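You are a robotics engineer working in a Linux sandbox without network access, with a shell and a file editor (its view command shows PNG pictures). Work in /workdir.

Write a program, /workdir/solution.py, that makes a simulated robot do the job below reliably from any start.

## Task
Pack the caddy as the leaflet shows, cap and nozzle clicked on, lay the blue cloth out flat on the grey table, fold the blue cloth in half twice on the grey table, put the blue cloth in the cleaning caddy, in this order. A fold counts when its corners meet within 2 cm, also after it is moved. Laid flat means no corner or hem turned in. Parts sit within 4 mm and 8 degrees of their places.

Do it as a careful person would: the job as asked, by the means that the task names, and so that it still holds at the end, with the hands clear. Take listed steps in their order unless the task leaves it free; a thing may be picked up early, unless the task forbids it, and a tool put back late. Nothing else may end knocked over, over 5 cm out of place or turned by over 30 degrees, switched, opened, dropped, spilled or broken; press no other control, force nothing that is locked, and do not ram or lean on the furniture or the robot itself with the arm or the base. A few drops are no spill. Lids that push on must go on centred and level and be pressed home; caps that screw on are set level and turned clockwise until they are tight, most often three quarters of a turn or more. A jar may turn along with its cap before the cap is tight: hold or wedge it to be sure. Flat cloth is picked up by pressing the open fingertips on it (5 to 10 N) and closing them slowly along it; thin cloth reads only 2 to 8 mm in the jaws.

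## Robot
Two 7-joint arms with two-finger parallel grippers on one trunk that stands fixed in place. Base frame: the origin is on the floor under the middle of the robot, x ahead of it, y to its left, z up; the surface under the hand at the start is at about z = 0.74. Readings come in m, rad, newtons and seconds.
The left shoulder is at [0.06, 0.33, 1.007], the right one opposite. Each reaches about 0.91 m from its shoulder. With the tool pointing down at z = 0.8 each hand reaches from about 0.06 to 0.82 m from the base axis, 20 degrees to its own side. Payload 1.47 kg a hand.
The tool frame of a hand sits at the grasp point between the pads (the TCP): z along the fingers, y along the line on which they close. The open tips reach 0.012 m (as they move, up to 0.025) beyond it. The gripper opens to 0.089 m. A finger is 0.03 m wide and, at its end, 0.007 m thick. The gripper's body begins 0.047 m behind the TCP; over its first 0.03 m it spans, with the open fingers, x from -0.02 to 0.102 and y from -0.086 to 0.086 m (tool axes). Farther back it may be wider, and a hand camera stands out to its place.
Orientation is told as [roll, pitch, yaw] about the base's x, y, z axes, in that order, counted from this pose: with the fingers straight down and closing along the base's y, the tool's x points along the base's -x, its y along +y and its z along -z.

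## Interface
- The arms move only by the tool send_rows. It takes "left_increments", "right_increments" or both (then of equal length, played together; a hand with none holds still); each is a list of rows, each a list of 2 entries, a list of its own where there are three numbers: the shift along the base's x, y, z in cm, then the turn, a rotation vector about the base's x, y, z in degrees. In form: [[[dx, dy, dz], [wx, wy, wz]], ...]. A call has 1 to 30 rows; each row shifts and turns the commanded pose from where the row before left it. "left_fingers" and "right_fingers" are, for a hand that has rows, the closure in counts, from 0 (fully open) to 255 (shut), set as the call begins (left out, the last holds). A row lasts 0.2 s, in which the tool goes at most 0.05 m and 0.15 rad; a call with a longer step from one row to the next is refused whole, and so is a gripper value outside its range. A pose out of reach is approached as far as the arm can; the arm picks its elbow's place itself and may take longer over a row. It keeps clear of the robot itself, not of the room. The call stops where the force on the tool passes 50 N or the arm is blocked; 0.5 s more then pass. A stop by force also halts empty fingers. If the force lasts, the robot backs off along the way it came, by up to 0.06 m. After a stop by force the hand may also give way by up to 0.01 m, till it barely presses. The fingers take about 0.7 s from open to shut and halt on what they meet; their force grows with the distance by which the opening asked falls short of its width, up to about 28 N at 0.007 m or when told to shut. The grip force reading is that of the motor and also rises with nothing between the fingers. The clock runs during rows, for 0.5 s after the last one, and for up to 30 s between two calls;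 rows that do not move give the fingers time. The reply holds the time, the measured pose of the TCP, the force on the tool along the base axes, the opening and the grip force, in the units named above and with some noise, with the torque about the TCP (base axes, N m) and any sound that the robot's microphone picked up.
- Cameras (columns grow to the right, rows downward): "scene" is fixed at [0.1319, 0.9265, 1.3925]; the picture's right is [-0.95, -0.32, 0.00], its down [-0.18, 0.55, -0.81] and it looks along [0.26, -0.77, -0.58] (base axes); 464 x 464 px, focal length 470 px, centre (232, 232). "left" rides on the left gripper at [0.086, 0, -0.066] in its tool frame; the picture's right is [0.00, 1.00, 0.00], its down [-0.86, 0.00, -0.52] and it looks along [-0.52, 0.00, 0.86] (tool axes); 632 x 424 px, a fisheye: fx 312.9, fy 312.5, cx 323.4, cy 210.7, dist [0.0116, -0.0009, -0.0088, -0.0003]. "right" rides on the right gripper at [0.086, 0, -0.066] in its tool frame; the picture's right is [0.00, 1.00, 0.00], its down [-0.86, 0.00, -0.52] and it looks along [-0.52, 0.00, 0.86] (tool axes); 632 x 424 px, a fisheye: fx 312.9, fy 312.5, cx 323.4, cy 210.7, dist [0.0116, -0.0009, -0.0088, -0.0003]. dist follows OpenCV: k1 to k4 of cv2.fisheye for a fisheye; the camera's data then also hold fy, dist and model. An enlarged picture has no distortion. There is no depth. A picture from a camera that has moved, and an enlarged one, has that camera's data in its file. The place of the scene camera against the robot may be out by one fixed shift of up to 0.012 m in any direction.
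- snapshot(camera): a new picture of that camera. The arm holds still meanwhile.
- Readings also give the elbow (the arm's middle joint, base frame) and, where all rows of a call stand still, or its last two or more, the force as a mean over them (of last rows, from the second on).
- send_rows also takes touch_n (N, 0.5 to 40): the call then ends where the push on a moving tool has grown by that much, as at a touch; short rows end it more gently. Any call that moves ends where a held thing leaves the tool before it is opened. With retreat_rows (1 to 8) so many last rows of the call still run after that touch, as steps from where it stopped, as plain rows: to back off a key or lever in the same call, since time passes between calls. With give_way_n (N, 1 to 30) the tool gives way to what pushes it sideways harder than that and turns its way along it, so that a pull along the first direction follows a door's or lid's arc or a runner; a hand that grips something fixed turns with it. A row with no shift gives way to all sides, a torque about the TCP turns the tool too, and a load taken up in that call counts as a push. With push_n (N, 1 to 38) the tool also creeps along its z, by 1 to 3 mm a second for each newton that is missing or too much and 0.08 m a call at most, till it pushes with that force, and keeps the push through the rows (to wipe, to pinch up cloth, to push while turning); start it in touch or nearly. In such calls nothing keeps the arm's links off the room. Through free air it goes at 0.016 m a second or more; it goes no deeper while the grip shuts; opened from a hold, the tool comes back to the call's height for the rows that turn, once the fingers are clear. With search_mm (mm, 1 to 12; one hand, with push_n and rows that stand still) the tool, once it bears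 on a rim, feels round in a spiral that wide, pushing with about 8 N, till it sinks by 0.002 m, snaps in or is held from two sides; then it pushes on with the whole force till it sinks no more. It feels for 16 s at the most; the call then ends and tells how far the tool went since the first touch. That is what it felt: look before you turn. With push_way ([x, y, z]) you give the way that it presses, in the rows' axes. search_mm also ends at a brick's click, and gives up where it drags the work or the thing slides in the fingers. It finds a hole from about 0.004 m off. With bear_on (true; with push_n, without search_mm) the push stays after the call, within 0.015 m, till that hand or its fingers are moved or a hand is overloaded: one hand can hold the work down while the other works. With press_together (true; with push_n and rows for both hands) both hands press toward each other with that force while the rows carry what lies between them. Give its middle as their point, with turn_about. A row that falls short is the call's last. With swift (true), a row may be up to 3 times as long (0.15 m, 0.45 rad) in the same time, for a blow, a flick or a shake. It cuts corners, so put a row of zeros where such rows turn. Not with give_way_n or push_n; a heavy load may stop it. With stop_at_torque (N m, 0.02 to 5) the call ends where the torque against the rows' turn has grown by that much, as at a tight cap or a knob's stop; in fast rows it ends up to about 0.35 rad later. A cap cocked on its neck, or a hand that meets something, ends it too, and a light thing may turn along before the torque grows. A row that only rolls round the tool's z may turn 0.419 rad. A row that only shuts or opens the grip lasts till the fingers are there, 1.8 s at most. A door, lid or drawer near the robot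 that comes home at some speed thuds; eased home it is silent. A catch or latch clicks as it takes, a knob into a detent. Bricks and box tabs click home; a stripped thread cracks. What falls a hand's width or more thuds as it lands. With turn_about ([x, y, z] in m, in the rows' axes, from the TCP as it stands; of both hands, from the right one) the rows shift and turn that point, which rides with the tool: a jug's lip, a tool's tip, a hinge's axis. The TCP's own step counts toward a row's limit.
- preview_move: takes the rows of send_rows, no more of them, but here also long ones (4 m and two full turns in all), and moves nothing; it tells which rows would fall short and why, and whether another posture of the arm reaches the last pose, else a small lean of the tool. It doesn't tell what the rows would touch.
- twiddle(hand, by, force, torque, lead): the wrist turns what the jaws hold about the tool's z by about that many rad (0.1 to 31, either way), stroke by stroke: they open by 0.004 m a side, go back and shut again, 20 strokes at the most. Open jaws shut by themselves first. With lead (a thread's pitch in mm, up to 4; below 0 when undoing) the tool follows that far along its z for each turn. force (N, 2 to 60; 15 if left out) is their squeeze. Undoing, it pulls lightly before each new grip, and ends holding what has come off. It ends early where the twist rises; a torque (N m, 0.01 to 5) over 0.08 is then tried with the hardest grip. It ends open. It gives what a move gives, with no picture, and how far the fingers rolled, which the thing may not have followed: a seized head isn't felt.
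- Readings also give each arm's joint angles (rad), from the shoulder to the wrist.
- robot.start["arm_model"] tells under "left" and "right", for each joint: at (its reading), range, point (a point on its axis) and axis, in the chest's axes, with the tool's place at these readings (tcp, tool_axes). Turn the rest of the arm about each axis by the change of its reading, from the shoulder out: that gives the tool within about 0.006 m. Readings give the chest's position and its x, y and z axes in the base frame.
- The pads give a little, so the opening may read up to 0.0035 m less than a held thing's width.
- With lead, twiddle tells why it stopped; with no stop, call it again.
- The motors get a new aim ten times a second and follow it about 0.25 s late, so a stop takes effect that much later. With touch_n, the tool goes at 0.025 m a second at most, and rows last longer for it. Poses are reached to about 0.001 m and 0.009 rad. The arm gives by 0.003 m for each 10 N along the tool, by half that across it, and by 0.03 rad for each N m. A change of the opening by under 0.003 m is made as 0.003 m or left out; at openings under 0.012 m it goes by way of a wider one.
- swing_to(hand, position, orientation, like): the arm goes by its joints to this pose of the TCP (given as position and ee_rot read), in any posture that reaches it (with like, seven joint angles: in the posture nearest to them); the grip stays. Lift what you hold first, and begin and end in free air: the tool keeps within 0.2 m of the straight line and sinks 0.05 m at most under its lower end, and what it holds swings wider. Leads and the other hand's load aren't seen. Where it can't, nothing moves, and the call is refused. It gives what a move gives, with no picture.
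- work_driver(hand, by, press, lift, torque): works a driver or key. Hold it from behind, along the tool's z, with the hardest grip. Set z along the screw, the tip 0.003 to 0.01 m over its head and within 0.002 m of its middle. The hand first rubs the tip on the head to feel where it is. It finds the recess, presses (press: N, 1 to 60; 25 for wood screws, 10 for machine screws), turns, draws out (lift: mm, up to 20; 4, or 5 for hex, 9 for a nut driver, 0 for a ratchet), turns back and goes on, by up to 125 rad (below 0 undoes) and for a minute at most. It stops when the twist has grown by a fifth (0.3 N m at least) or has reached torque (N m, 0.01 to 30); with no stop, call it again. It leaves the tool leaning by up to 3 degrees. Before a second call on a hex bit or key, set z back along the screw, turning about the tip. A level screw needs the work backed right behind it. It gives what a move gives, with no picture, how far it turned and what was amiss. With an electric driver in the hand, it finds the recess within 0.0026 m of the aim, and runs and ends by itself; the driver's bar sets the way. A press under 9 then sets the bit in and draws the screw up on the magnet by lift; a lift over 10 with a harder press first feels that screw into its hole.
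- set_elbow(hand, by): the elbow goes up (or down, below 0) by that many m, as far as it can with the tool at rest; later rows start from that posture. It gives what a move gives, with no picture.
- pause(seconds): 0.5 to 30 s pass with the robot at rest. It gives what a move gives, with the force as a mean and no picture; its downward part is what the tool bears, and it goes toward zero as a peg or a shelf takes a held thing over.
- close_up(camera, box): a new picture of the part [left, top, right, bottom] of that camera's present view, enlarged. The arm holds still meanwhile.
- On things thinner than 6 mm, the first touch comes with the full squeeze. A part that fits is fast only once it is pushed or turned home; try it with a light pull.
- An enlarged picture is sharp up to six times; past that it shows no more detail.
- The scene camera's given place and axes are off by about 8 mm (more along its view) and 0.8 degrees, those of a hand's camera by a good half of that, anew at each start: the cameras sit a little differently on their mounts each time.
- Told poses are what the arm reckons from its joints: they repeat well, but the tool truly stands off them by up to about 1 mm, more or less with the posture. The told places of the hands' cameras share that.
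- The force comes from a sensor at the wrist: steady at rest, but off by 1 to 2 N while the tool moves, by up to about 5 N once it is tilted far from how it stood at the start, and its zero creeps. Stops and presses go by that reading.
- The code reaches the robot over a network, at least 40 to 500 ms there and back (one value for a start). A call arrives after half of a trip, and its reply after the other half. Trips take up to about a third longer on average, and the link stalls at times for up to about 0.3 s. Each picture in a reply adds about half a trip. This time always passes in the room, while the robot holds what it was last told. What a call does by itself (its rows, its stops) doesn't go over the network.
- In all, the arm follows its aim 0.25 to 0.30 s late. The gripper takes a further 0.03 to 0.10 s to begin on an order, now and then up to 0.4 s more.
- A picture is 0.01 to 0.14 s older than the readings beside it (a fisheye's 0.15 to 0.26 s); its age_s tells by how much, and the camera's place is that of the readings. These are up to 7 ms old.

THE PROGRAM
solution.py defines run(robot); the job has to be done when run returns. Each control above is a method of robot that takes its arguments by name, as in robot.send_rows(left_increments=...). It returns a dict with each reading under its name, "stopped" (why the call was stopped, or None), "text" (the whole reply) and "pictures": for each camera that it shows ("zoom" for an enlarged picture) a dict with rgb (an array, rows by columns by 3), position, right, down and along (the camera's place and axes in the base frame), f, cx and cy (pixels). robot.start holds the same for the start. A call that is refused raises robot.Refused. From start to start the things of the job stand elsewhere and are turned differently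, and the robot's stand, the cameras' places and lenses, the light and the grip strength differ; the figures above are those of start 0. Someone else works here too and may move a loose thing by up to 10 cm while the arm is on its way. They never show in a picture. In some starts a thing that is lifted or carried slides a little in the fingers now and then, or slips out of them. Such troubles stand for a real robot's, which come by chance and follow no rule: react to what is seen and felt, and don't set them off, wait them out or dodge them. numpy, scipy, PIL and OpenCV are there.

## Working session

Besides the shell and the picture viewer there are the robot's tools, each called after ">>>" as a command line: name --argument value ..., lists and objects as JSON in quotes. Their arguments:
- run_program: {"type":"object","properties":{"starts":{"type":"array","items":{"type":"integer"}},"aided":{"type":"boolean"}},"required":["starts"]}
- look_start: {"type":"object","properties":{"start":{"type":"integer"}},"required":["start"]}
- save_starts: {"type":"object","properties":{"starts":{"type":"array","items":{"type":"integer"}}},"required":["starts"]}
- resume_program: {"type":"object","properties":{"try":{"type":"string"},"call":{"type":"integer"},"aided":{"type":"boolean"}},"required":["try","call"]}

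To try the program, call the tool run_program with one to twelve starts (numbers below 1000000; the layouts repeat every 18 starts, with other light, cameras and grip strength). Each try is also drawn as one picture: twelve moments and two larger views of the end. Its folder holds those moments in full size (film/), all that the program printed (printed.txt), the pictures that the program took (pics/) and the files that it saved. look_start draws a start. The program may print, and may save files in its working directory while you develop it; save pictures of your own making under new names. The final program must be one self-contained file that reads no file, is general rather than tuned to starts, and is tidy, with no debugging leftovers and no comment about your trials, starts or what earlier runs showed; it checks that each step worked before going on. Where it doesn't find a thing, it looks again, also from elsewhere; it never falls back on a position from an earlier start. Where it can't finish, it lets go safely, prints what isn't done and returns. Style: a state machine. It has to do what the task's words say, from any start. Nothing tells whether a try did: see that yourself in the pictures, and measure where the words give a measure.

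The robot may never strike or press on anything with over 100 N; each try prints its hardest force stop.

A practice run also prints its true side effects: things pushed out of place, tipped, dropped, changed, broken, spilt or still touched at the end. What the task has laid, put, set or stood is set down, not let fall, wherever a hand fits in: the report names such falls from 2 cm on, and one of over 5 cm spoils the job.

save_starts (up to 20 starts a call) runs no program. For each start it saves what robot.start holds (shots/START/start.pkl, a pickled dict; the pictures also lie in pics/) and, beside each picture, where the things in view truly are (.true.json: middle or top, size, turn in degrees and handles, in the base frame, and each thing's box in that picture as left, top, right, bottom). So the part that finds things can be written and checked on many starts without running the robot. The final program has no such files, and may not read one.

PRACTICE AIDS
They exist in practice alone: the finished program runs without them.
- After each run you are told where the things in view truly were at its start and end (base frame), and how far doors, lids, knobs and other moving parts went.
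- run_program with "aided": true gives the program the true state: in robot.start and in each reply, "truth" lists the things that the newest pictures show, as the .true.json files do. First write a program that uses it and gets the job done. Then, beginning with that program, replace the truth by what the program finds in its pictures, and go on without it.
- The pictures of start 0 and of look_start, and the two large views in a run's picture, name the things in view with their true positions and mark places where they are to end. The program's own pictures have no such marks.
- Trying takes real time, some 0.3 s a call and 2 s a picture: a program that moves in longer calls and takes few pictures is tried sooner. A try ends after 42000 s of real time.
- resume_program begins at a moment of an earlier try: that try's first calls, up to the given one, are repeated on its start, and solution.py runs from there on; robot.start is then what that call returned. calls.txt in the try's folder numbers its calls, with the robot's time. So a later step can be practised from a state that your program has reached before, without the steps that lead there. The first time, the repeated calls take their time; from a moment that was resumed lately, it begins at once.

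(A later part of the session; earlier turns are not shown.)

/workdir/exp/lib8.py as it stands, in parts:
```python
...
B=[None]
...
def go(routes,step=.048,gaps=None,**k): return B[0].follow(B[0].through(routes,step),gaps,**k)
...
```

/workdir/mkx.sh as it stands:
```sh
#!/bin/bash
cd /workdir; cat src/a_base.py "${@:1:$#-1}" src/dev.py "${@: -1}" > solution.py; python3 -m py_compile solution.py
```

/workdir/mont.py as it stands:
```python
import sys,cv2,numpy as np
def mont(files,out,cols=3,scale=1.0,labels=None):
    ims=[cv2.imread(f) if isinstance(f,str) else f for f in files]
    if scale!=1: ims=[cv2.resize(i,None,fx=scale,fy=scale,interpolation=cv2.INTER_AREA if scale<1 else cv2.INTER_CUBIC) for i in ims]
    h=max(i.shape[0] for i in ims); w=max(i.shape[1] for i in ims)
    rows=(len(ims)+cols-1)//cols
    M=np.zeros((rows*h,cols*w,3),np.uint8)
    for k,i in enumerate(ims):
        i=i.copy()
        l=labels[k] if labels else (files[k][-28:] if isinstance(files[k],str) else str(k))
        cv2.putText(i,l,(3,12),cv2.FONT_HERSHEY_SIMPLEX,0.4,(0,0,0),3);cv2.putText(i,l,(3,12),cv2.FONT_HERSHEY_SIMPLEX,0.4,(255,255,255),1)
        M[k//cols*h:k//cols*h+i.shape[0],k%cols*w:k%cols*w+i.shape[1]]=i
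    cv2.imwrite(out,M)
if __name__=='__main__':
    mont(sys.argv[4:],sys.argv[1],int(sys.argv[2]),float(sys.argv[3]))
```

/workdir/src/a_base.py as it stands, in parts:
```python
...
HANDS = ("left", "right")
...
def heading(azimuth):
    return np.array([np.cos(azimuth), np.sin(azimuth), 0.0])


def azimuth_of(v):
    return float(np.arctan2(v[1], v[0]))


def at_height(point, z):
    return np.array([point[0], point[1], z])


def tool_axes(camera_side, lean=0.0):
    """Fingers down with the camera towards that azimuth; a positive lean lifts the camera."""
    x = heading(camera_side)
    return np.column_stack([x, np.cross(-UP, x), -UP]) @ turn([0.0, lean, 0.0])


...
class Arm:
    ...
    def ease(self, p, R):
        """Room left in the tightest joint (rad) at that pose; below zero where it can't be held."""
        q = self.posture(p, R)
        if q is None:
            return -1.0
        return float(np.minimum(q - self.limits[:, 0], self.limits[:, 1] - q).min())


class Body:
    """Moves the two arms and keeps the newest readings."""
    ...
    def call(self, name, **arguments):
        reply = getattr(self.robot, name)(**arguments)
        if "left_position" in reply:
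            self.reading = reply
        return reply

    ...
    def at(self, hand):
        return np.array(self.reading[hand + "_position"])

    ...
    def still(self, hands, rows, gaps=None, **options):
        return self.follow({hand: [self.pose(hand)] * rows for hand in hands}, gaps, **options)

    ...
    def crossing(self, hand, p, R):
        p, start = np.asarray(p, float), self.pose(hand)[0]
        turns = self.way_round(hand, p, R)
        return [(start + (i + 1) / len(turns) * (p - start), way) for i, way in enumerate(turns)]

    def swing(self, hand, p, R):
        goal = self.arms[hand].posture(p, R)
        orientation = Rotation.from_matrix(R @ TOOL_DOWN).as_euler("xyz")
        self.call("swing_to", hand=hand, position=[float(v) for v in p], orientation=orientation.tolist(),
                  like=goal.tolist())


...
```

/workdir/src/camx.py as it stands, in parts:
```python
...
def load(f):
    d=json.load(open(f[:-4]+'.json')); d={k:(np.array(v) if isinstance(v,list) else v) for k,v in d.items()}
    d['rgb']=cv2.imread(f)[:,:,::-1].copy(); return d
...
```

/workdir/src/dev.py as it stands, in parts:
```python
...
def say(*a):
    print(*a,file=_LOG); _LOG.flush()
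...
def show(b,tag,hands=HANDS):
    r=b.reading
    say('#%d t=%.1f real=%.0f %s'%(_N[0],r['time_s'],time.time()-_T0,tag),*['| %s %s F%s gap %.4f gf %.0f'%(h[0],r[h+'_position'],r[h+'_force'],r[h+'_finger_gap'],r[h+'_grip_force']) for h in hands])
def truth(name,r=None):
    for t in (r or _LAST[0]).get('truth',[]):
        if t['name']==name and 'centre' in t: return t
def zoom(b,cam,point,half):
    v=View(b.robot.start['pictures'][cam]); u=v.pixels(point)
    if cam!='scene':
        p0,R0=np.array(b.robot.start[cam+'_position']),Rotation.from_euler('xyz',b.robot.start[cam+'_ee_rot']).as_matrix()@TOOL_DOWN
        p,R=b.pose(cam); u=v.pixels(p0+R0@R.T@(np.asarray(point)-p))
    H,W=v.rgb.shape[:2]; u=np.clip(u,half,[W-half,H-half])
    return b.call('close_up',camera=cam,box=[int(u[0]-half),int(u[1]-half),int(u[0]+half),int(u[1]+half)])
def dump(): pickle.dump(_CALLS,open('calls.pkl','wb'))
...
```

View /workdir/v/a.png

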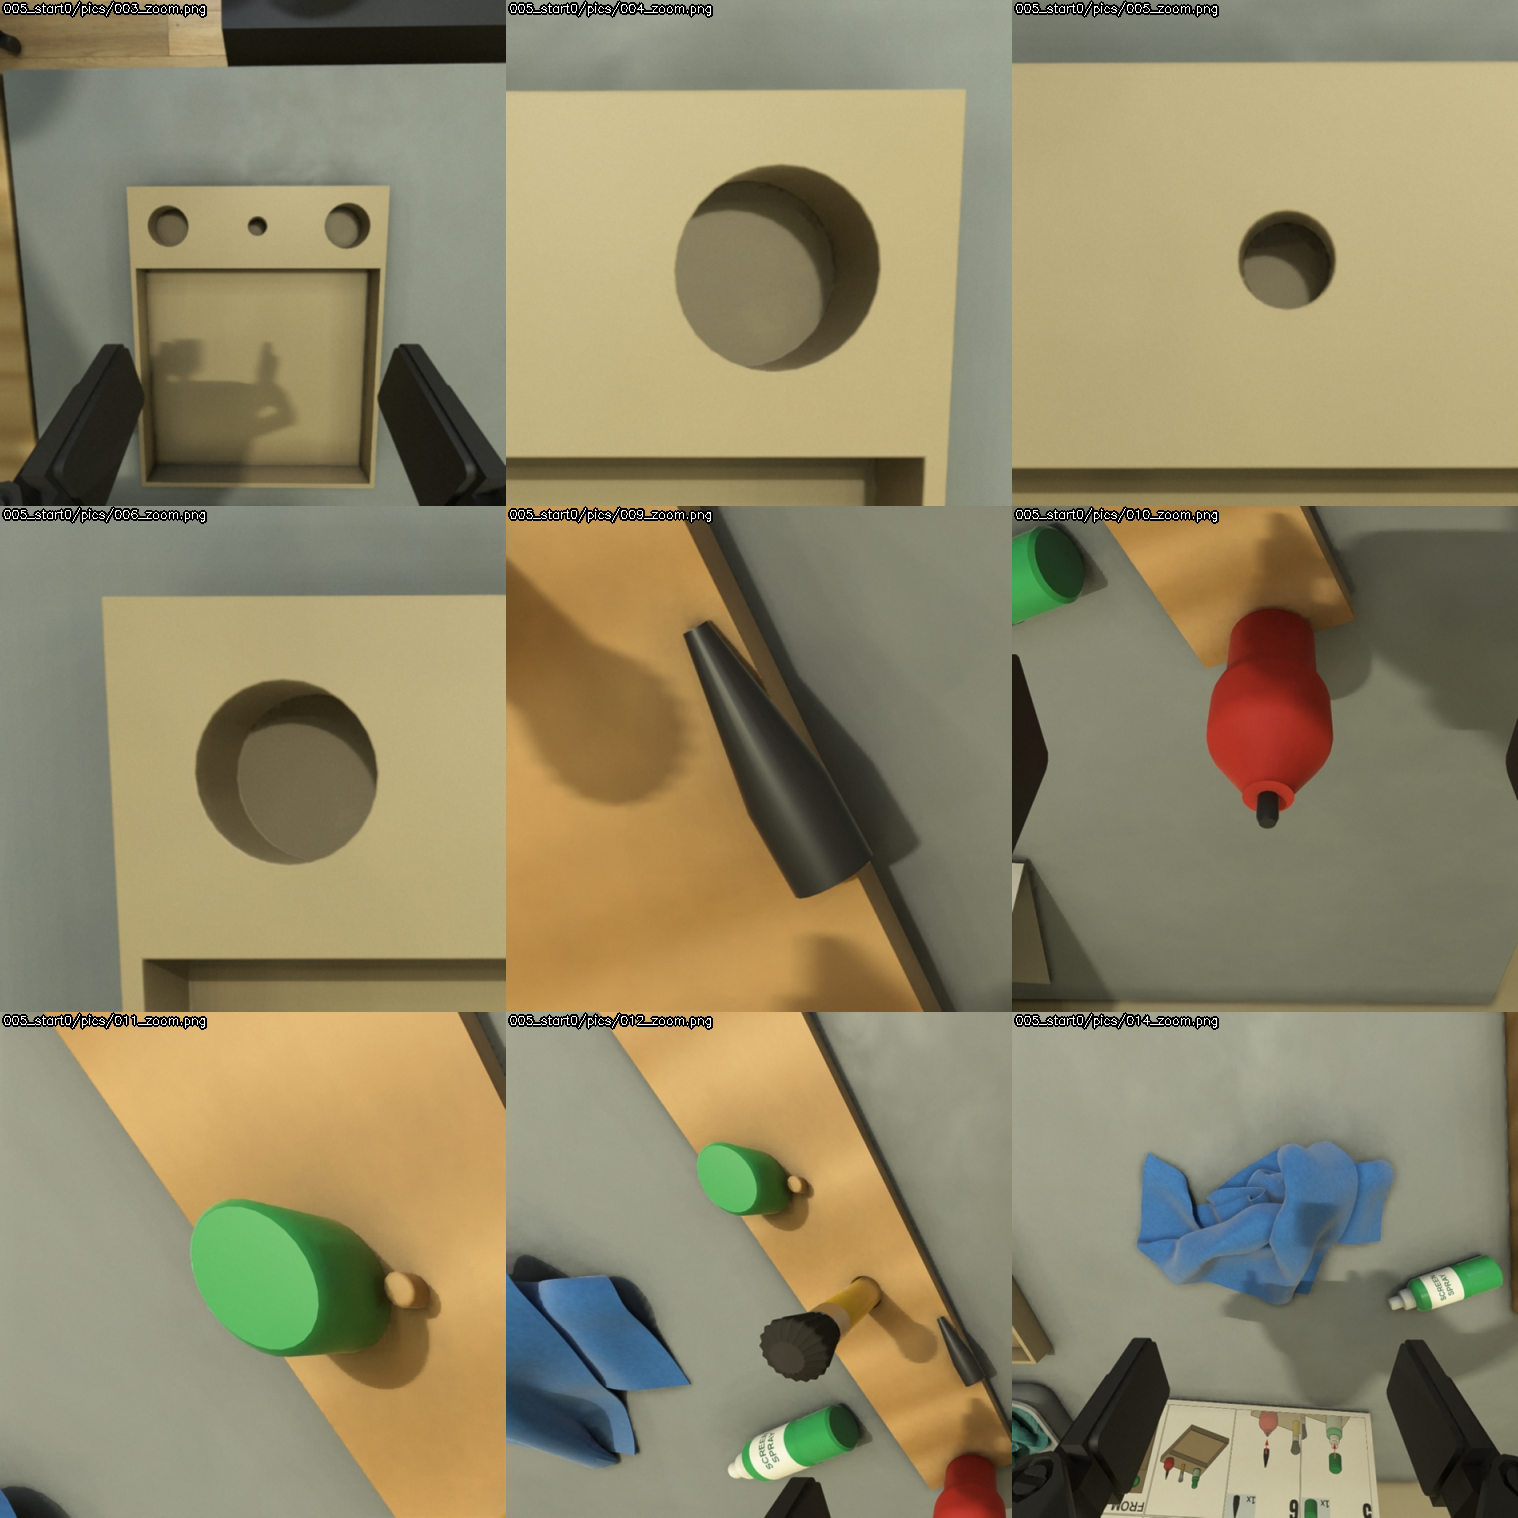

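```bash
cd /workdir; ls shots/1/pics; cat src/camx.py; python3 mont.py v/a.png 3 0.8 shots/{1,2,3}/pics/000_left.png shots/{4,5,6}/pics/000_right.png  shots/{7,8,9}/pics/000_left.png; python3 - <<'E'
import pickle,numpy as np
from scipy.spatial.transform import Rotation
np.set_printoptions(precision=4,suppress=True,linewidth=200)
for s in (0,1,2,3,19):
    r=pickle.load(open(f'shots/{s}/start.pkl','rb'))
    for h in('left','right'):
        R=Rotation.from_euler('xyz',r[h+'_ee_rot']).as_matrix()@np.diag([-1,1,-1.]); p=r['pictures'][h]
        print(s,h,R.T@(np.array(p['position'])-r[h+'_position']),R.T@p['along'],R.T@p['right'],p['f'],p['fy'],p['cx'],p['cy'],p['dist'],r[h+'_finger_gap'])
print(r['arm_model']['right'])
E
```

```text
000_left.json
000_left.png
000_left.true.json
000_right.json
000_right.png
000_right.true.json
000_scene.json
000_scene.png
000_scene.true.json
import numpy as np, cv2, json
def load(f):
    d=json.load(open(f[:-4]+'.json')); d={k:(np.array(v) if isinstance(v,list) else v) for k,v in d.items()}
    d['rgb']=cv2.imread(f)[:,:,::-1].copy(); return d
def proj(c,P):
    A=np.array([c['right'],c['down'],c['along']]); q=(np.asarray(P,float)-c['position'])@A.T
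    if c.get('model')=='fisheye':
        r=np.hypot(q[...,0],q[...,1]); t=np.arctan2(r,q[...,2]); k=c['dist']; td=t*(1+k[0]*t**2+k[1]*t**4+k[2]*t**6+k[3]*t**8)
        s=td/np.maximum(r,1e-9); return np.stack([c['cx']+c['f']*s*q[...,0],c['cy']+c['fy']*s*q[...,1]],-1)
    return np.stack([c['cx']+c['f']*q[...,0]/q[...,2],c['cy']+c['f']*q[...,1]/q[...,2]],-1)
def top(c,x0,x1,y0,y1,z,res):
    X,Y=np.meshgrid(np.arange(x1,x0,-res),np.arange(y1,y0,-res),indexing='ij')
    u=proj(c,np.stack([X,Y,np.full_like(X,z)],-1)).astype(np.float32)
    return cv2.remap(c['rgb'],u[...,0],u[...,1],cv2.INTER_LINEAR)
0 left [ 0.0864  0.0002 -0.0665] [-0.5164 -0.0018  0.8564] [-0.0016  1.      0.0012] 312.9 312.5 323.4 210.7 [ 0.0116 -0.0009 -0.0088 -0.0003] 0.0887
0 right [ 0.0864 -0.0004 -0.0649] [-0.5155 -0.0003  0.8569] [-0.0016  1.     -0.0007] 312.9 312.5 323.4 210.7 [ 0.0116 -0.0009 -0.0088 -0.0003] 0.0887
1 left [ 0.0864 -0.0003 -0.0669] [-0.516   0.0002  0.8566] [0.001  1.     0.0004] 312.9 312.5 323.4 210.7 [ 0.0116 -0.0009 -0.0088 -0.0003] 0.0888
1 right [ 0.0887  0.0003 -0.0638] [-0.5156 -0.0004  0.8569] [0.0005 1.     0.0007] 312.9 312.5 323.4 210.7 [ 0.0116 -0.0009 -0.0088 -0.0003] 0.0888
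2 left [ 0.0868 -0.0002 -0.0663] [-0.5172  0.0001  0.8559] [-0.0003  1.     -0.0003] 312.9 312.5 323.4 210.7 [ 0.0116 -0.0009 -0.0088 -0.0003] 0.0888
2 right [ 0.0862 -0.     -0.0648] [-0.5165 -0.0004  0.8563] [-0.0009  1.      0.    ] 312.9 312.5 323.4 210.7 [ 0.0116 -0.0009 -0.0088 -0.0003] 0.0888
3 left [ 0.0861  0.0001 -0.0665] [-0.518  -0.0018  0.8554] [-0.0014  1.      0.0012] 312.9 312.5 323.4 210.7 [ 0.0116 -0.0009 -0.0088 -0.0003] 0.0888
3 right [ 0.0864  0.0001 -0.065 ] [-0.5173 -0.0015  0.8558] [-0.0006  1.      0.0013] 312.9 312.5 323.4 210.7 [ 0.0116 -0.0009 -0.0088 -0.0003] 0.0888
19 left [ 0.0865  0.     -0.0669] [-0.516   0.0008  0.8566] [-0.0006  1.     -0.0013] 312.9 312.5 323.4 210.7 [ 0.0116 -0.0009 -0.0088 -0.0003] 0.0888
19 right [ 0.0868  0.0003 -0.0649] [-0.5169  0.0006  0.8561] [-0.0001  1.     -0.0008] 312.9 312.5 323.4 210.7 [ 0.0116 -0.0009 -0.0088 -0.0003] 0.0888
{'at': [1.45368, -0.64804, -1.00601, 2.22861, -0.55152, 1.33675, -2.44765], 'range': [[-3.05433, 3.05433], [-2.02458, 2.05949], [-3.05433, 3.05433], [-0.05236, 3.15905], [-3.05433, 3.05433], [-1.65806, 3.10669], [-3.05433, 3.05433]], 'point': [[0.06, -0.33, 0.0], [0.06, -0.33, 0.0], [0.0393, -0.5056, 0.2336], [0.086, -0.4886, 0.2506], [0.3794, -0.2963, 0.2354], [0.3794, -0.2963, 0.2354], [0.4378, -0.2475, 0.1384]], 'axis': [[0.0, 0.0, 1.0], [-0.9932, 0.1168, 0.0], [-0.0705, -0.5995, 0.7973], [-0.4529, 0.7314, 0.5098], [0.7464, 0.6238, -0.2318], [-0.6412, 0.7673, 0.0001], [0.0, 0.0002, -1.0]], 'slides': [False, False, False, False, False, False, False], 'tcp': [0.4378, -0.2475, -0.0114], 'tool_axes': [[-1.0, -0.0022, 0.0], [-0.0022, 1.0, 0.0002], [0.0, 0.0002, -1.0]]}
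```

View /workdir/v/a.png

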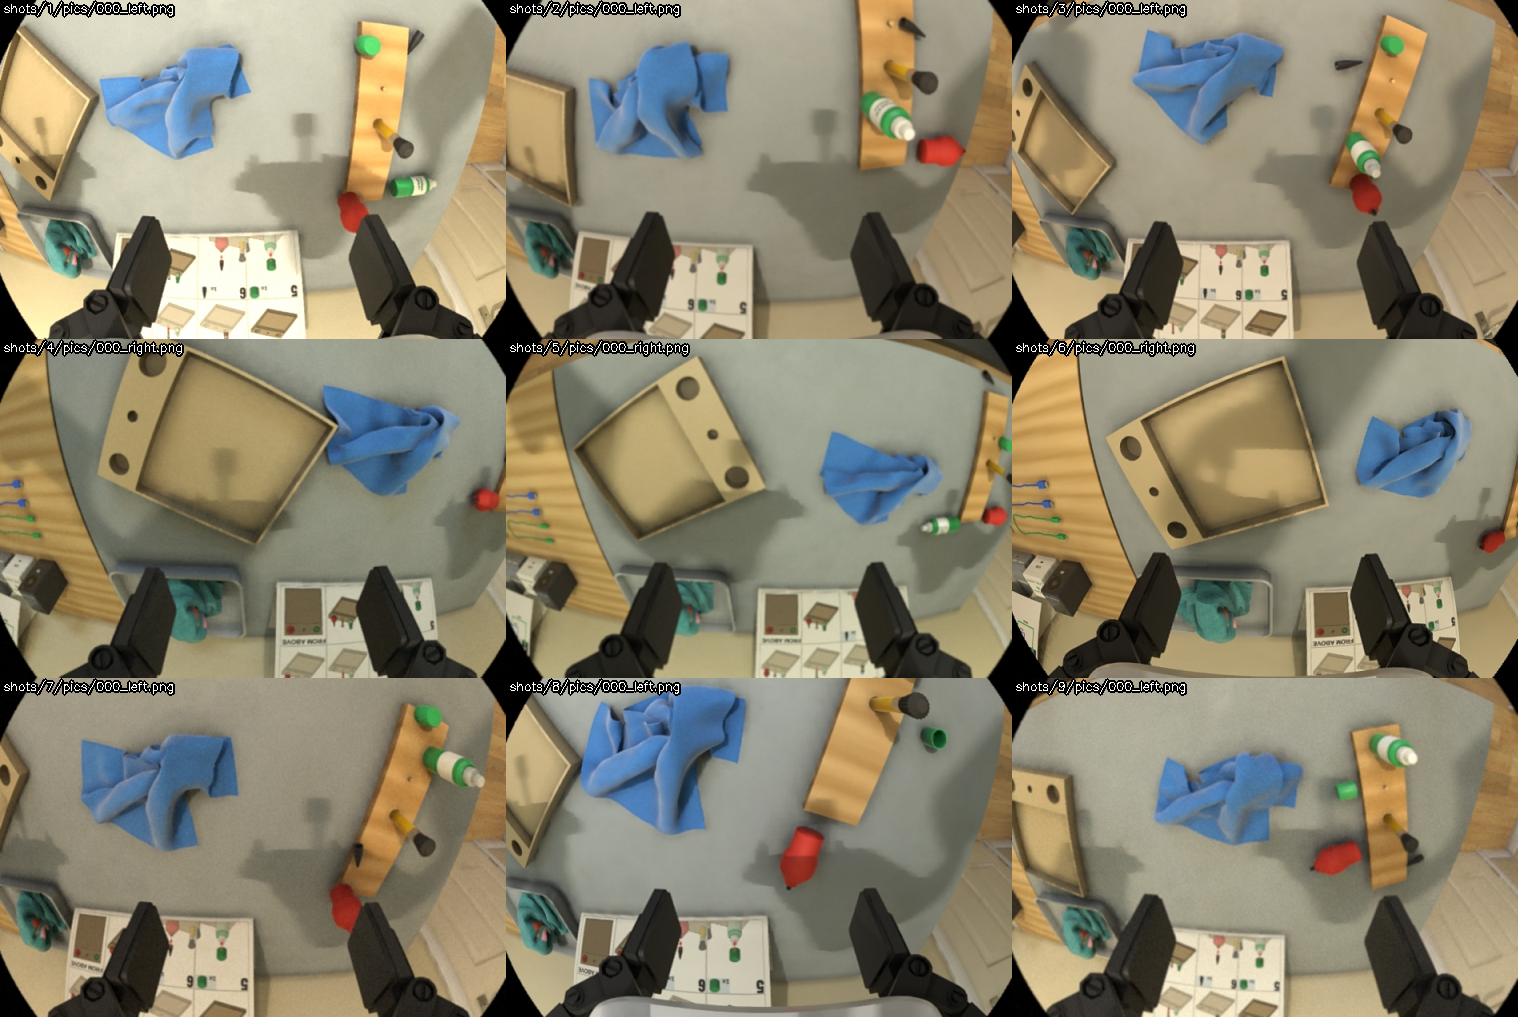

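```bash
cd /workdir; cat > exp/d1.py <<'E'
CAM=np.array([.0864,0,-.066])
def experiment(robot):
    b=B[0]=Body(robot); T={n:truth(n,robot.start) for n in('screen spray','air blower','spray cap','blower nozzle','keyboard brush','cleaning caddy')}
    if None in T.values():
        say('missing',[n for n in T if T[n] is None])
    R=tool_axes(0,np.radians(31)); at=lambda x,y,z=1.15:np.array([x,y,z])-R@CAM
    b.swing('left',at(.40,.32),R); b.swing('right',at(.40,-.40),R); show(b,'survey')
    for h in HANDS:
        r=b.call('snapshot',camera=h)
        for n in T: T[n]=truth(n) or T[n]
    go({'left':[(at(.56,.18),R)],'right':[(at(.56,-.25),R)]}); b.still(HANDS,2)
    for h in HANDS:
        b.call('snapshot',camera=h)
        for n in T: T[n]=truth(n) or T[n]
    go({'left':[(at(.52,.36,1.05),R)],'right':[(at(.58,-.2,1.05),R)]}); b.still(HANDS,2)
    for h in HANDS: b.call('close_up',camera=h,box=[143,120,503,424]); b.call('close_up',camera=h,box=[130,250,250,370]); b.call('close_up',camera=h,box=[400,250,520,370])
    c=T['cleaning caddy']; c0=np.array(c['centre']); d=heading(np.radians(c['yaw']+90)); aim=at_height(c0+.06*d,.77)
    names=['screen spray','air blower','spray cap','blower nozzle','keyboard brush']; half=[95,85,55,55,110]
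    for k,(az,lean,z) in enumerate([(0,0,.97),(-80,0,.95),(80,10,.97),(10,35,1.02),(-20,-15,1.02)]):
        Rr=tool_axes(np.radians(az),np.radians(lean)); ax=Rr@[-.45,0,.89]; pr=aim-ax*((z+.066-.77)/-ax[2])-Rr@CAM
        t=np.array(T[names[k]]['centre']); az=azimuth_of(t-[.06,.33,0]); Rl=tool_axes(az); pl=at_height(t,.92 if t[2]<.79 else .95)
        if np.hypot(*(t-[.06,.33,0])[:2])<.22: pl=at_height(t+.05*heading(az),pl[2])
        paths={'left':b.crossing('left',pl,Rl)}
        if b.arms['right'].ease(pr,Rr)>.05: paths['right']=b.crossing('right',pr,Rr)
        go(paths); b.still(HANDS,2); show(b,'view %d'%k)
        zoom(b,'right',aim,200); zoom(b,'left',t,half[k])
        Rl=tool_axes(az+(1.2 if t[1]<.3 else -1.2),.3); pl=t-Rl[:,2]*(pl[2]-t[2]+.01)
        if b.arms['left'].ease(pl,Rl)>.05:
            go({'left':b.crossing('left',pl,Rl)}); b.still(['left'],2); zoom(b,'left',t,half[k])
    pickle.dump(T,open('T.pkl','wb'))
E
./mkx.sh exp/lib8.py exp/lib10.py exp/d1.py
```

```text
(no output)
```

>>> run_program --starts '[1,2,4,5,6,8,9,10,11,12,14,16]' --aided true

```text
start 1: the program ran to its end; ended at 72 s after 51 calls; force stops 0; side effects: none; picture: runs/020_start1/film.png
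truly, at the start (base frame, m): cleaning caddy middle [0.453, -0.323, 0.755], turned -135.0 degrees; screen spray middle [0.612, 0.462, 0.759], turned 4.0 degrees; keyboard brush middle [0.486, 0.341, 0.802], turned -87.0 degrees; air blower middle [0.639, 0.314, 0.805], turned 128.0 degrees; spray cap middle [0.362, 0.298, 0.773], turned -163.0 degrees; blower nozzle middle [0.346, 0.393, 0.746], turned 98.0 degrees; blue cloth middle [0.441, 0.025, 0.761], its own corners [[0.445, 0.136, 0.741], [0.406, 0.023, 0.741], [0.403, -0.119, 0.741], [0.537, 0.071, 0.742]], 24% lying open; grey table top [0.595, 0.015, 0.74], turned 90.0 degrees; cleaning caddy top [0.427, -0.297, 0.745], turned -135.0 degrees; parts board middle [0.486, 0.341, 0.753], turned -87.0 degrees
truly, at the end (base frame, m): cleaning caddy middle [0.453, -0.323, 0.755], turned -135.0 degrees; screen spray middle [0.612, 0.462, 0.759], turned 4.0 degrees; keyboard brush middle [0.486, 0.341, 0.802], turned -87.0 degrees; air blower middle [0.639, 0.314, 0.805], turned 128.0 degrees; spray cap middle [0.362, 0.298, 0.773], turned -163.0 degrees; blower nozzle middle [0.346, 0.393, 0.746], turned 98.0 degrees; blue cloth middle [0.441, 0.025, 0.761], its own corners [[0.445, 0.136, 0.741], [0.406, 0.023, 0.741], [0.403, -0.119, 0.741], [0.537, 0.071, 0.742]], 24% lying open; grey table top [0.595, 0.015, 0.74], turned 90.0 degrees; cleaning caddy top [0.427, -0.297, 0.745], turned -135.0 degrees; parts board middle [0.486, 0.341, 0.753], turned -87.0 degrees; teal t-shirt middle [0.813, -0.385, 0.776], its own corners (two of the hem, then the upper outer ends) [[0.734, -0.39, 0.745], [0.806, -0.382, 0.745], [0.862, -0.484, 0.745], [0.758, -0.309, 0.745]], the middle of its top edge [0.897, -0.408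, 0.749], 20% lying open

start 2: the program ran to its end; ended at 64 s after 51 calls; force stops 0; side effects: none; picture: runs/020_start2/film.png
truly, at the start (base frame, m): cleaning caddy middle [0.472, -0.366, 0.755], turned 159.0 degrees; screen spray middle [0.449, 0.275, 0.811], turned -51.0 degrees; keyboard brush middle [0.394, 0.294, 0.802], turned -82.0 degrees; air blower middle [0.515, 0.429, 0.766], turned -172.0 degrees; spray cap middle [0.215, 0.195, 0.755], turned 109.0 degrees; blower nozzle middle [0.335, 0.322, 0.764], turned 75.0 degrees; blue cloth middle [0.444, -0.023, 0.762], its own corners [[0.472, 0.076, 0.741], [0.383, -0.019, 0.741], [0.402, -0.145, 0.741], [0.524, 0.034, 0.741]], 24% lying open; grey table top [0.595, -0.085, 0.74], turned 90.0 degrees; cleaning caddy top [0.485, -0.333, 0.745], turned 159.0 degrees; parts board middle [0.394, 0.294, 0.753], turned -82.0 degrees
truly, at the end (base frame, m): cleaning caddy middle [0.472, -0.366, 0.755], turned 159.0 degrees; screen spray middle [0.449, 0.275, 0.811], turned -51.0 degrees; keyboard brush middle [0.394, 0.294, 0.802], turned -82.0 degrees; air blower middle [0.515, 0.429, 0.766], turned -172.0 degrees; spray cap middle [0.215, 0.195, 0.755], turned 109.0 degrees; blower nozzle middle [0.335, 0.322, 0.764], turned 75.0 degrees; blue cloth middle [0.444, -0.023, 0.762], its own corners [[0.472, 0.076, 0.741], [0.383, -0.019, 0.741], [0.402, -0.145, 0.741], [0.524, 0.034, 0.741]], 24% lying open; grey table top [0.595, -0.085, 0.74], turned 90.0 degrees; cleaning caddy top [0.485, -0.333, 0.745], turned 159.0 degrees; parts board middle [0.394, 0.294, 0.753], turned -82.0 degrees; teal t-shirt middle [0.813, -0.485, 0.776], its own corners (two of the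 hem, then the upper outer ends) [[0.734, -0.49, 0.745], [0.806, -0.482, 0.745], [0.863, -0.584, 0.745], [0.758, -0.409, 0.745]], the middle of its top edge [0.897, -0.508, 0.749], 20% lying open; returns basket middle [0.81, -0.495, 0.76], turned -90.0 degrees

start 4: the program ran to its end; ended at 68 s after 51 calls; force stops 0; side effects: none; picture: runs/020_start4/film.png
truly, at the start (base frame, m): cleaning caddy middle [0.435, -0.289, 0.755], turned 151.0 degrees; screen spray middle [0.458, 0.396, 0.811], turned -94.0 degrees; keyboard brush middle [0.396, 0.401, 0.802], turned -94.0 degrees; air blower middle [0.52, 0.287, 0.766], turned 3.0 degrees; spray cap middle [0.224, 0.464, 0.754], turned -156.0 degrees; blower nozzle middle [0.409, 0.352, 0.746], turned -78.0 degrees; blue cloth middle [0.41, 0.029, 0.763], its own corners [[0.447, 0.132, 0.741], [0.374, 0.061, 0.741], [0.345, -0.113, 0.741], [0.52, 0.069, 0.742]], 26% lying open; grey table top [0.595, 0.015, 0.74], turned 90.0 degrees; cleaning caddy top [0.452, -0.257, 0.745], turned 151.0 degrees; parts board middle [0.396, 0.401, 0.753], turned -94.0 degrees
truly, at the end (base frame, m): cleaning caddy middle [0.435, -0.289, 0.755], turned 151.0 degrees; screen spray middle [0.458, 0.396, 0.811], turned -94.0 degrees; keyboard brush middle [0.396, 0.401, 0.802], turned -94.0 degrees; air blower middle [0.52, 0.287, 0.766], turned 3.0 degrees; spray cap middle [0.224, 0.464, 0.754], turned -156.0 degrees; blower nozzle middle [0.409, 0.352, 0.746], turned -78.0 degrees; blue cloth middle [0.41, 0.029, 0.763], its own corners [[0.447, 0.132, 0.741], [0.374, 0.061, 0.741], [0.345, -0.113, 0.741], [0.52, 0.069, 0.742]], 26% lying open; grey table top [0.595, 0.015, 0.74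], turned 90.0 degrees; cleaning caddy top [0.452, -0.257, 0.745], turned 151.0 degrees; parts board middle [0.396, 0.401, 0.753], turned -94.0 degrees; teal t-shirt middle [0.813, -0.385, 0.776], its own corners (two of the hem, then the upper outer ends) [[0.734, -0.39, 0.745], [0.806, -0.382, 0.745], [0.862, -0.484, 0.745], [0.758, -0.309, 0.745]], the middle of its top edge [0.897, -0.408, 0.749], 20% lying open; returns basket middle [0.81, -0.395, 0.76], turned -90.0 degrees

start 5: the program ran to its end; ended at 73 s after 51 calls; force stops 0; side effects: none; picture: runs/020_start5/film.png
truly, at the start (base frame, m): cleaning caddy middle [0.417, -0.348, 0.755], turned 25.0 degrees; screen spray middle [0.561, 0.254, 0.758], turned -175.0 degrees; keyboard brush middle [0.393, 0.349, 0.802], turned -86.0 degrees; air blower middle [0.533, 0.464, 0.766], turned -2.0 degrees; spray cap middle [0.336, 0.379, 0.773], turned 66.0 degrees; blower nozzle middle [0.205, 0.307, 0.746], turned -29.0 degrees; blue cloth middle [0.45, 0.09, 0.759], its own corners [[0.491, 0.197, 0.741], [0.421, 0.1, 0.741], [0.368, -0.042, 0.741], [0.555, 0.11, 0.742]], 26% lying open; grey table top [0.595, 0.015, 0.74], turned 90.0 degrees; cleaning caddy top [0.432, -0.381, 0.745], turned 25.0 degrees; parts board middle [0.393, 0.349, 0.753], turned -86.0 degrees
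truly, at the end (base frame, m): cleaning caddy middle [0.417, -0.348, 0.755], turned 25.0 degrees; screen spray middle [0.561, 0.254, 0.758], turned -175.0 degrees; keyboard brush middle [0.393, 0.349, 0.802], turned -86.0 degrees; air blower middle [0.533, 0.464, 0.766], turned -2.0 degrees; spray cap middle [0.336, 0.379, 0.773], turned 66.0 degrees; blower nozzle middle [0.205, 0.307, 0.746], turned -29.0 degrees; blue cloth middle [0.45, 0.09, 0.759], its own corners [[0.491, 0.197, 0.741], [0.421, 0.1, 0.741], [0.368, -0.042, 0.741], [0.555, 0.11, 0.742]], 26% lying open; grey table top [0.595, 0.015, 0.74], turned 90.0 degrees; cleaning caddy top [0.432, -0.381, 0.745], turned 25.0 degrees; parts board middle [0.393, 0.349, 0.753], turned -86.0 degrees; teal t-shirt middle [0.813, -0.385, 0.776], its own corners (two of the hem, then the upper outer ends) [[0.734, -0.39, 0.745], [0.806, -0.382, 0.745], [0.862, -0.484, 0.745], [0.758, -0.309, 0.745]], the middle of its top edge [0.897, -0.408, 0.749], 20% lying open; returns basket middle [0.81, -0.395, 0.76], turned -90.0 degrees

start 6: the program ran to its end; ended at 71 s after 51 calls; force stops 0; side effects: none; picture: runs/020_start6/film.png
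truly, at the start (base frame, m): cleaning caddy middle [0.459, -0.435, 0.755], turned -161.0 degrees; screen spray middle [0.577, 0.344, 0.811], turned 51.0 degrees; keyboard brush middle [0.483, 0.288, 0.802], turned -76.0 degrees; air blower middle [0.633, 0.223, 0.766], turned -168.0 degrees; spray cap middle [0.352, 0.328, 0.754], turned -169.0 degrees; blower nozzle middle [0.532, 0.311, 0.764], turned 124.0 degrees; blue cloth middle [0.413, -0.066, 0.761], its own corners [[0.434, 0.034, 0.741], [0.351, -0.059, 0.741], [0.374, -0.185, 0.741], [0.496, -0.016, 0.741]], 25% lying open; grey table top [0.595, -0.085, 0.74], turned 90.0 degrees; cleaning caddy top [0.447, -0.401, 0.745], turned -161.0 degrees; parts board middle [0.483, 0.288, 0.753], turned -76.0 degrees
truly, at the end (base frame, m): cleaning caddy middle [0.459, -0.435, 0.755], turned -161.0 degrees; screen spray middle [0.577, 0.344, 0.811], turned 51.0 degrees; keyboard brush middle [0.483, 0.288, 0.802], turned -76.0 degrees; air blower middle [0.633, 0.223, 0.766], turned -168.0 degrees; spray cap middle [0.352, 0.328, 0.754], turned -169.0 degrees; blower nozzle middle [0.532, 0.311, 0.764], turned 124.0 degrees; blue cloth middle [0.413, -0.066, 0.761], its own corners [[0.434, 0.034, 0.741], [0.351, -0.059, 0.741], [0.374, -0.185, 0.741], [0.496, -0.016, 0.741]], 25% lying open; grey table top [0.595, -0.085, 0.74], turned 90.0 degrees; cleaning caddy top [0.447, -0.401, 0.745], turned -161.0 degrees; parts board middle [0.483, 0.288, 0.753], turned -76.0 degrees; blue plug middle [0.482, -0.879, 0.746], turned 0.0 degrees

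start 8: the program ran to its end; ended at 71 s after 51 calls; force stops 0; side effects: none; picture: runs/020_start8/film.png
truly, at the start (base frame, m): cleaning caddy middle [0.445, -0.357, 0.755], turned -143.0 degrees; screen spray middle [0.314, 0.271, 0.811], turned -145.0 degrees; keyboard brush middle [0.392, 0.246, 0.802], turned -106.0 degrees; air blower middle [0.61, 0.161, 0.766], turned 86.0 degrees; spray cap middle [0.421, 0.339, 0.755], turned -103.0 degrees; blower nozzle middle [0.265, 0.3, 0.764], turned 166.0 degrees; blue cloth middle [0.444, -0.012, 0.759], its own corners [[0.477, 0.078, 0.741], [0.372, 0.005, 0.741], [0.369, -0.109, 0.741], [0.568, 0.027, 0.746]], 28% lying open; grey table top [0.595, -0.085, 0.74], turned 90.0 degrees; cleaning caddy top [0.423, -0.328, 0.745], turned -143.0 degrees; parts board middle [0.392, 0.246, 0.753], turned -106.0 degrees; caddy leaflet middle [0.85, -0.087, 0.873], turned -86.0 degrees
truly, at the end (base frame, m): cleaning caddy middle [0.445, -0.357, 0.755], turned -143.0 degrees; screen spray middle [0.314, 0.271, 0.811], turned -145.0 degrees; keyboard brush middle [0.392, 0.246, 0.802], turned -106.0 degrees; air blower middle [0.61, 0.161, 0.766], turned 86.0 degrees; spray cap middle [0.421, 0.339, 0.755], turned -103.0 degrees; blue cloth middle [0.444, -0.012, 0.759], its own corners [[0.477, 0.078, 0.741], [0.372, 0.005, 0.741], [0.369, -0.109, 0.741], [0.568, 0.027, 0.746]], 28% lying open; grey table top [0.595, -0.085, 0.74], turned 90.0 degrees; cleaning caddy top [0.423, -0.328, 0.745], turned -143.0 degrees; parts board middle [0.392, 0.246, 0.753], turned -106.0 degrees

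start 9: the program ran to its end; ended at 55 s after 51 calls; force stops 0; side effects: none; picture: runs/020_start9/film.png
truly, at the start (base frame, m): cleaning caddy middle [0.485, -0.422, 0.755], turned 75.0 degrees; screen spray middle [0.331, 0.294, 0.811], turned 116.0 degrees; keyboard brush middle [0.457, 0.334, 0.802], turned -73.0 degrees; air blower middle [0.541, 0.243, 0.766], turned 60.0 degrees; spray cap middle [0.413, 0.25, 0.754], turned -163.0 degrees; blower nozzle middle [0.553, 0.427, 0.754], turned 178.0 degrees; blue cloth middle [0.418, 0.067, 0.762], its own corners [[0.452, 0.169, 0.741], [0.358, 0.083, 0.741], [0.358, -0.044, 0.741], [0.514, 0.126, 0.742]], 25% lying open; grey table top [0.595, -0.035, 0.74], turned 90.0 degrees; cleaning caddy top [0.52, -0.432, 0.745], turned 75.0 degrees; parts board middle [0.457, 0.334, 0.753], turned -73.0 degrees
truly, at the end (base frame, m): cleaning caddy middle [0.485, -0.422, 0.755], turned 75.0 degrees; screen spray middle [0.331, 0.294, 0.811], turned 116.0 degrees; keyboard brush middle [0.457, 0.334, 0.802], turned -73.0 degrees; air blower middle [0.541, 0.243, 0.766], turned 60.0 degrees; spray cap middle [0.413, 0.25, 0.754], turned -163.0 degrees; blower nozzle middle [0.553, 0.427, 0.754], turned 178.0 degrees; blue cloth middle [0.418, 0.067, 0.762], its own corners [[0.452, 0.169, 0.741], [0.358, 0.083, 0.741], [0.358, -0.044, 0.741], [0.514, 0.126, 0.742]], 25% lying open; grey table top [0.595, -0.035, 0.74], turned 90.0 degrees; cleaning caddy top [0.52, -0.432, 0.745], turned 75.0 degrees; parts board middle [0.457, 0.334, 0.753], turned -73.0 degrees; teal t-shirt middle [0.813, -0.435, 0.776], its own corners (two of the hem, then the upper outer ends) [[0.734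, -0.44, 0.745], [0.806, -0.432, 0.745], [0.863, -0.534, 0.745], [0.758, -0.359, 0.745]], the middle of its top edge [0.897, -0.458, 0.749], 20% lying open; returns basket middle [0.81, -0.445, 0.76], turned -90.0 degrees

start 10: the program ran to its end; ended at 72 s after 51 calls; force stops 0; side effects: none; picture: runs/020_start10/film.png
truly, at the start (base frame, m): cleaning caddy middle [0.448, -0.497, 0.755], turned 4.0 degrees; screen spray middle [0.3, 0.389, 0.758], turned -108.0 degrees; keyboard brush middle [0.518, 0.302, 0.802], turned -108.0 degrees; air blower middle [0.626, 0.145, 0.766], turned 155.0 degrees; spray cap middle [0.469, 0.416, 0.755], turned 111.0 degrees; blower nozzle middle [0.536, 0.235, 0.746], turned 39.0 degrees; blue cloth middle [0.441, 0.042, 0.761], its own corners [[0.474, 0.15, 0.741], [0.4, 0.071, 0.741], [0.377, -0.086, 0.741], [0.559, 0.046, 0.745]], 24% lying open; grey table top [0.595, -0.085, 0.74], turned 90.0 degrees; cleaning caddy top [0.45, -0.533, 0.745], turned 4.0 degrees; parts board middle [0.518, 0.302, 0.753], turned -108.0 degrees
truly, at the end (base frame, m): cleaning caddy middle [0.448, -0.497, 0.755], turned 4.0 degrees; screen spray middle [0.3, 0.389, 0.758], turned -108.0 degrees; keyboard brush middle [0.518, 0.302, 0.802], turned -108.0 degrees; air blower middle [0.626, 0.145, 0.766], turned 155.0 degrees; spray cap middle [0.469, 0.416, 0.755], turned 111.0 degrees; blower nozzle middle [0.536, 0.235, 0.746], turned 39.0 degrees; blue cloth middle [0.441, 0.042, 0.761], its own corners [[0.474, 0.15, 0.741], [0.4, 0.071, 0.741], [0.377, -0.086, 0.741], [0.559, 0.046, 0.745]], 24% lying open; grey table top [0.595, -0.085, 0.74], turned 90.0 degrees; cleaning caddy top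 [0.45, -0.533, 0.745], turned 4.0 degrees; parts board middle [0.518, 0.302, 0.753], turned -108.0 degrees; teal t-shirt middle [0.813, -0.485, 0.776], its own corners (two of the hem, then the upper outer ends) [[0.734, -0.49, 0.745], [0.806, -0.482, 0.745], [0.863, -0.584, 0.745], [0.758, -0.409, 0.745]], the middle of its top edge [0.897, -0.508, 0.749], 20% lying open; returns basket middle [0.81, -0.495, 0.76], turned -90.0 degrees

start 11: the program ran to its end; ended at 58 s after 51 calls; force stops 0; side effects: none; picture: runs/020_start11/film.png
truly, at the start (base frame, m): cleaning caddy middle [0.45, -0.466, 0.755], turned -26.0 degrees; screen spray middle [0.576, 0.209, 0.758], turned 9.0 degrees; keyboard brush middle [0.425, 0.297, 0.802], turned -81.0 degrees; air blower middle [0.523, 0.431, 0.766], turned 2.0 degrees; spray cap middle [0.256, 0.221, 0.754], turned -57.0 degrees; blower nozzle middle [0.334, 0.277, 0.764], turned 93.0 degrees; blue cloth middle [0.369, -0.01, 0.761], its own corners [[0.395, 0.085, 0.741], [0.307, 0.003, 0.741], [0.332, -0.136, 0.741], [0.456, 0.043, 0.741]], 25% lying open; grey table top [0.595, -0.085, 0.74], turned 90.0 degrees; cleaning caddy top [0.434, -0.498, 0.745], turned -26.0 degrees; parts board middle [0.425, 0.297, 0.753], turned -81.0 degrees
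truly, at the end (base frame, m): cleaning caddy middle [0.45, -0.466, 0.755], turned -26.0 degrees; screen spray middle [0.576, 0.209, 0.758], turned 9.0 degrees; keyboard brush middle [0.425, 0.297, 0.802], turned -81.0 degrees; air blower middle [0.523, 0.431, 0.766], turned 2.0 degrees; spray cap middle [0.256, 0.221, 0.754], turned -57.0 degrees; blower nozzle middle [0.334, 0.277, 0.764], turned 93.0 degrees; blue cloth middle [0.369, -0.01, 0.761], its own corners [[0.395, 0.085, 0.741], [0.307, 0.003, 0.741], [0.332, -0.136, 0.741], [0.456, 0.043, 0.741]], 25% lying open; grey table top [0.595, -0.085, 0.74], turned 90.0 degrees; cleaning caddy top [0.434, -0.498, 0.745], turned -26.0 degrees; parts board middle [0.425, 0.297, 0.753], turned -81.0 degrees

start 12: the program ran to its end; ended at 59 s after 51 calls; force stops 0; side effects: none; picture: runs/020_start12/film.png
truly, at the start (base frame, m): cleaning caddy middle [0.446, -0.427, 0.755], turned 46.0 degrees; screen spray middle [0.567, 0.428, 0.759], turned 169.0 degrees; keyboard brush middle [0.512, 0.303, 0.802], turned -100.0 degrees; air blower middle [0.731, 0.195, 0.766], turned 20.0 degrees; spray cap middle [0.648, 0.318, 0.773], turned -69.0 degrees; blower nozzle middle [0.424, 0.266, 0.746], turned -140.0 degrees; blue cloth middle [0.493, -0.031, 0.763], its own corners [[0.51, 0.071, 0.741], [0.452, -0.034, 0.741], [0.469, -0.177, 0.741], [0.566, 0.043, 0.747]], 26% lying open; grey table top [0.595, -0.085, 0.74], turned 90.0 degrees; cleaning caddy top [0.472, -0.452, 0.745], turned 46.0 degrees; parts board middle [0.512, 0.303, 0.753], turned -100.0 degrees
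truly, at the end (base frame, m): cleaning caddy middle [0.446, -0.427, 0.755], turned 46.0 degrees; screen spray middle [0.567, 0.428, 0.759], turned 169.0 degrees; keyboard brush middle [0.512, 0.303, 0.802], turned -100.0 degrees; air blower middle [0.731, 0.195, 0.766], turned 20.0 degrees; spray cap middle [0.648, 0.318, 0.773], turned -69.0 degrees; blower nozzle middle [0.424, 0.266, 0.746], turned -140.0 degrees; blue cloth middle [0.493, -0.031, 0.763], its own corners [[0.51, 0.071, 0.741], [0.452, -0.034, 0.741], [0.469, -0.177, 0.741], [0.566, 0.043, 0.747]], 26% lying open; grey table top [0.595, -0.085, 0.74], turned 90.0 degrees; cleaning caddy top [0.472, -0.452, 0.745], turned 46.0 degrees; parts board middle [0.512, 0.303, 0.753], turned -100.0 degrees; teal t-shirt middle [0.813, -0.485, 0.776], its own corners (two of the hem, then the upper outer ends) [[0.734, -0.49, 0.745], [0.806, -0.482, 0.745], [0.863, -0.584, 0.745], [0.758, -0.409, 0.745]], the middle of its top edge [0.897, -0.508, 0.749], 20% lying open; returns basket middle [0.81, -0.495, 0.76], turned -90.0 degrees

start 14: the program ran to its end; ended at 80 s after 51 calls; force stops 0; side effects: none; picture: runs/020_start14/film.png
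truly, at the start (base frame, m): cleaning caddy middle [0.457, -0.304, 0.755], turned 121.0 degrees; screen spray middle [0.438, 0.257, 0.758], turned 174.0 degrees; keyboard brush middle [0.421, 0.372, 0.802], turned -98.0 degrees; air blower middle [0.562, 0.317, 0.805], turned -147.0 degrees; spray cap middle [0.478, 0.438, 0.754], turned 126.0 degrees; blower nozzle middle [0.553, 0.422, 0.746], turned 152.0 degrees; blue cloth middle [0.391, 0.142, 0.757], its own corners [[0.431, 0.231, 0.741], [0.339, 0.173, 0.741], [0.301, 0.052, 0.741], [0.519, 0.174, 0.744]], 29% lying open; grey table top [0.595, 0.015, 0.74], turned 90.0 degrees; cleaning caddy top [0.488, -0.286, 0.745], turned 121.0 degrees; parts board middle [0.421, 0.372, 0.753], turned -98.0 degrees
truly, at the end (base frame, m): cleaning caddy middle [0.457, -0.304, 0.755], turned 121.0 degrees; screen spray middle [0.438, 0.257, 0.758], turned 174.0 degrees; keyboard brush middle [0.421, 0.372, 0.802], turned -98.0 degrees; air blower middle [0.562, 0.317, 0.805], turned -147.0 degrees; spray cap middle [0.478, 0.438, 0.754], turned 126.0 degrees; blower nozzle middle [0.553, 0.422, 0.746], turned 152.0 degrees; blue cloth middle [0.391, 0.142, 0.757], its own corners [[0.431, 0.231, 0.741], [0.339, 0.173, 0.741], [0.301, 0.052, 0.741], [0.519, 0.174, 0.744]], 29% lying open; grey table top [0.595, 0.015, 0.74], turned 90.0 degrees; cleaning caddy top [0.488, -0.286, 0.745], turned 121.0 degrees; parts board middle [0.421, 0.372, 0.753], turned -98.0 degrees; teal t-shirt middle [0.813, -0.386, 0.776], its own corners (two of the hem, then the upper outer ends) [[0.734, -0.39, 0.745], [0.806, -0.382, 0.745], [0.862, -0.484, 0.745], [0.758, -0.309, 0.745]], the middle of its top edge [0.897, -0.409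, 0.749], 20% lying open; returns basket middle [0.81, -0.395, 0.76], turned -90.0 degrees

start 16: the program ran to its end; ended at 62 s after 51 calls; force stops 0; side effects: none; picture: runs/020_start16/film.png
truly, at the start (base frame, m): cleaning caddy middle [0.446, -0.447, 0.755], turned 39.0 degrees; screen spray middle [0.449, 0.298, 0.811], turned -95.0 degrees; keyboard brush middle [0.387, 0.304, 0.802], turned -95.0 degrees; air blower middle [0.244, 0.428, 0.766], turned -8.0 degrees; spray cap middle [0.255, 0.278, 0.773], turned 152.0 degrees; blower nozzle middle [0.344, 0.345, 0.764], turned 89.0 degrees; blue cloth middle [0.454, -0.088, 0.761], its own corners [[0.472, 0.016, 0.741], [0.422, -0.083, 0.741], [0.406, -0.22, 0.741], [0.557, -0.029, 0.742]], 27% lying open; grey table top [0.595, -0.085, 0.74], turned 90.0 degrees; cleaning caddy top [0.469, -0.476, 0.745], turned 39.0 degrees; parts board middle [0.387, 0.304, 0.753], turned -95.0 degrees; teal t-shirt middle [0.813, -0.486, 0.776], its own corners (two of the hem, then the upper outer ends) [[0.734, -0.49, 0.745], [0.806, -0.482, 0.745], [0.862, -0.584, 0.745], [0.758, -0.409, 0.745]], the middle of its top edge [0.897, -0.509, 0.749], 20% lying open
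truly, at the end (base frame, m): cleaning caddy middle [0.446, -0.447, 0.755], turned 39.0 degrees; screen spray middle [0.449, 0.298, 0.811], turned -95.0 degrees; keyboard brush middle [0.387, 0.304, 0.802], turned -95.0 degrees; air blower middle [0.244, 0.428, 0.766], turned -8.0 degrees; spray cap middle [0.255, 0.278, 0.773], turned 152.0 degrees; blower nozzle middle [0.344, 0.345, 0.764], turned 89.0 degrees; blue cloth middle [0.454, -0.088, 0.761], its own corners [[0.472, 0.016, 0.741], [0.422, -0.083, 0.741], [0.406, -0.22, 0.741], [0.557, -0.029, 0.742]], 27% lying open; grey table top [0.595, -0.085, 0.74], turned 90.0 degrees; cleaning caddy top [0.469, -0.476, 0.745], turned 39.0 degrees; parts board middle [0.387, 0.304, 0.753], turned -95.0 degrees; teal t-shirt middle [0.813, -0.486, 0.776], its own corners (two of the hem, then the upper outer ends) [[0.734, -0.49, 0.745], [0.806, -0.482, 0.745], [0.862, -0.584, 0.745], [0.758, -0.409, 0.745]], the middle of its top edge [0.897, -0.509, 0.749], 20% lying open; returns basket middle [0.81, -0.495, 0.76], turned -90.0 degrees
```

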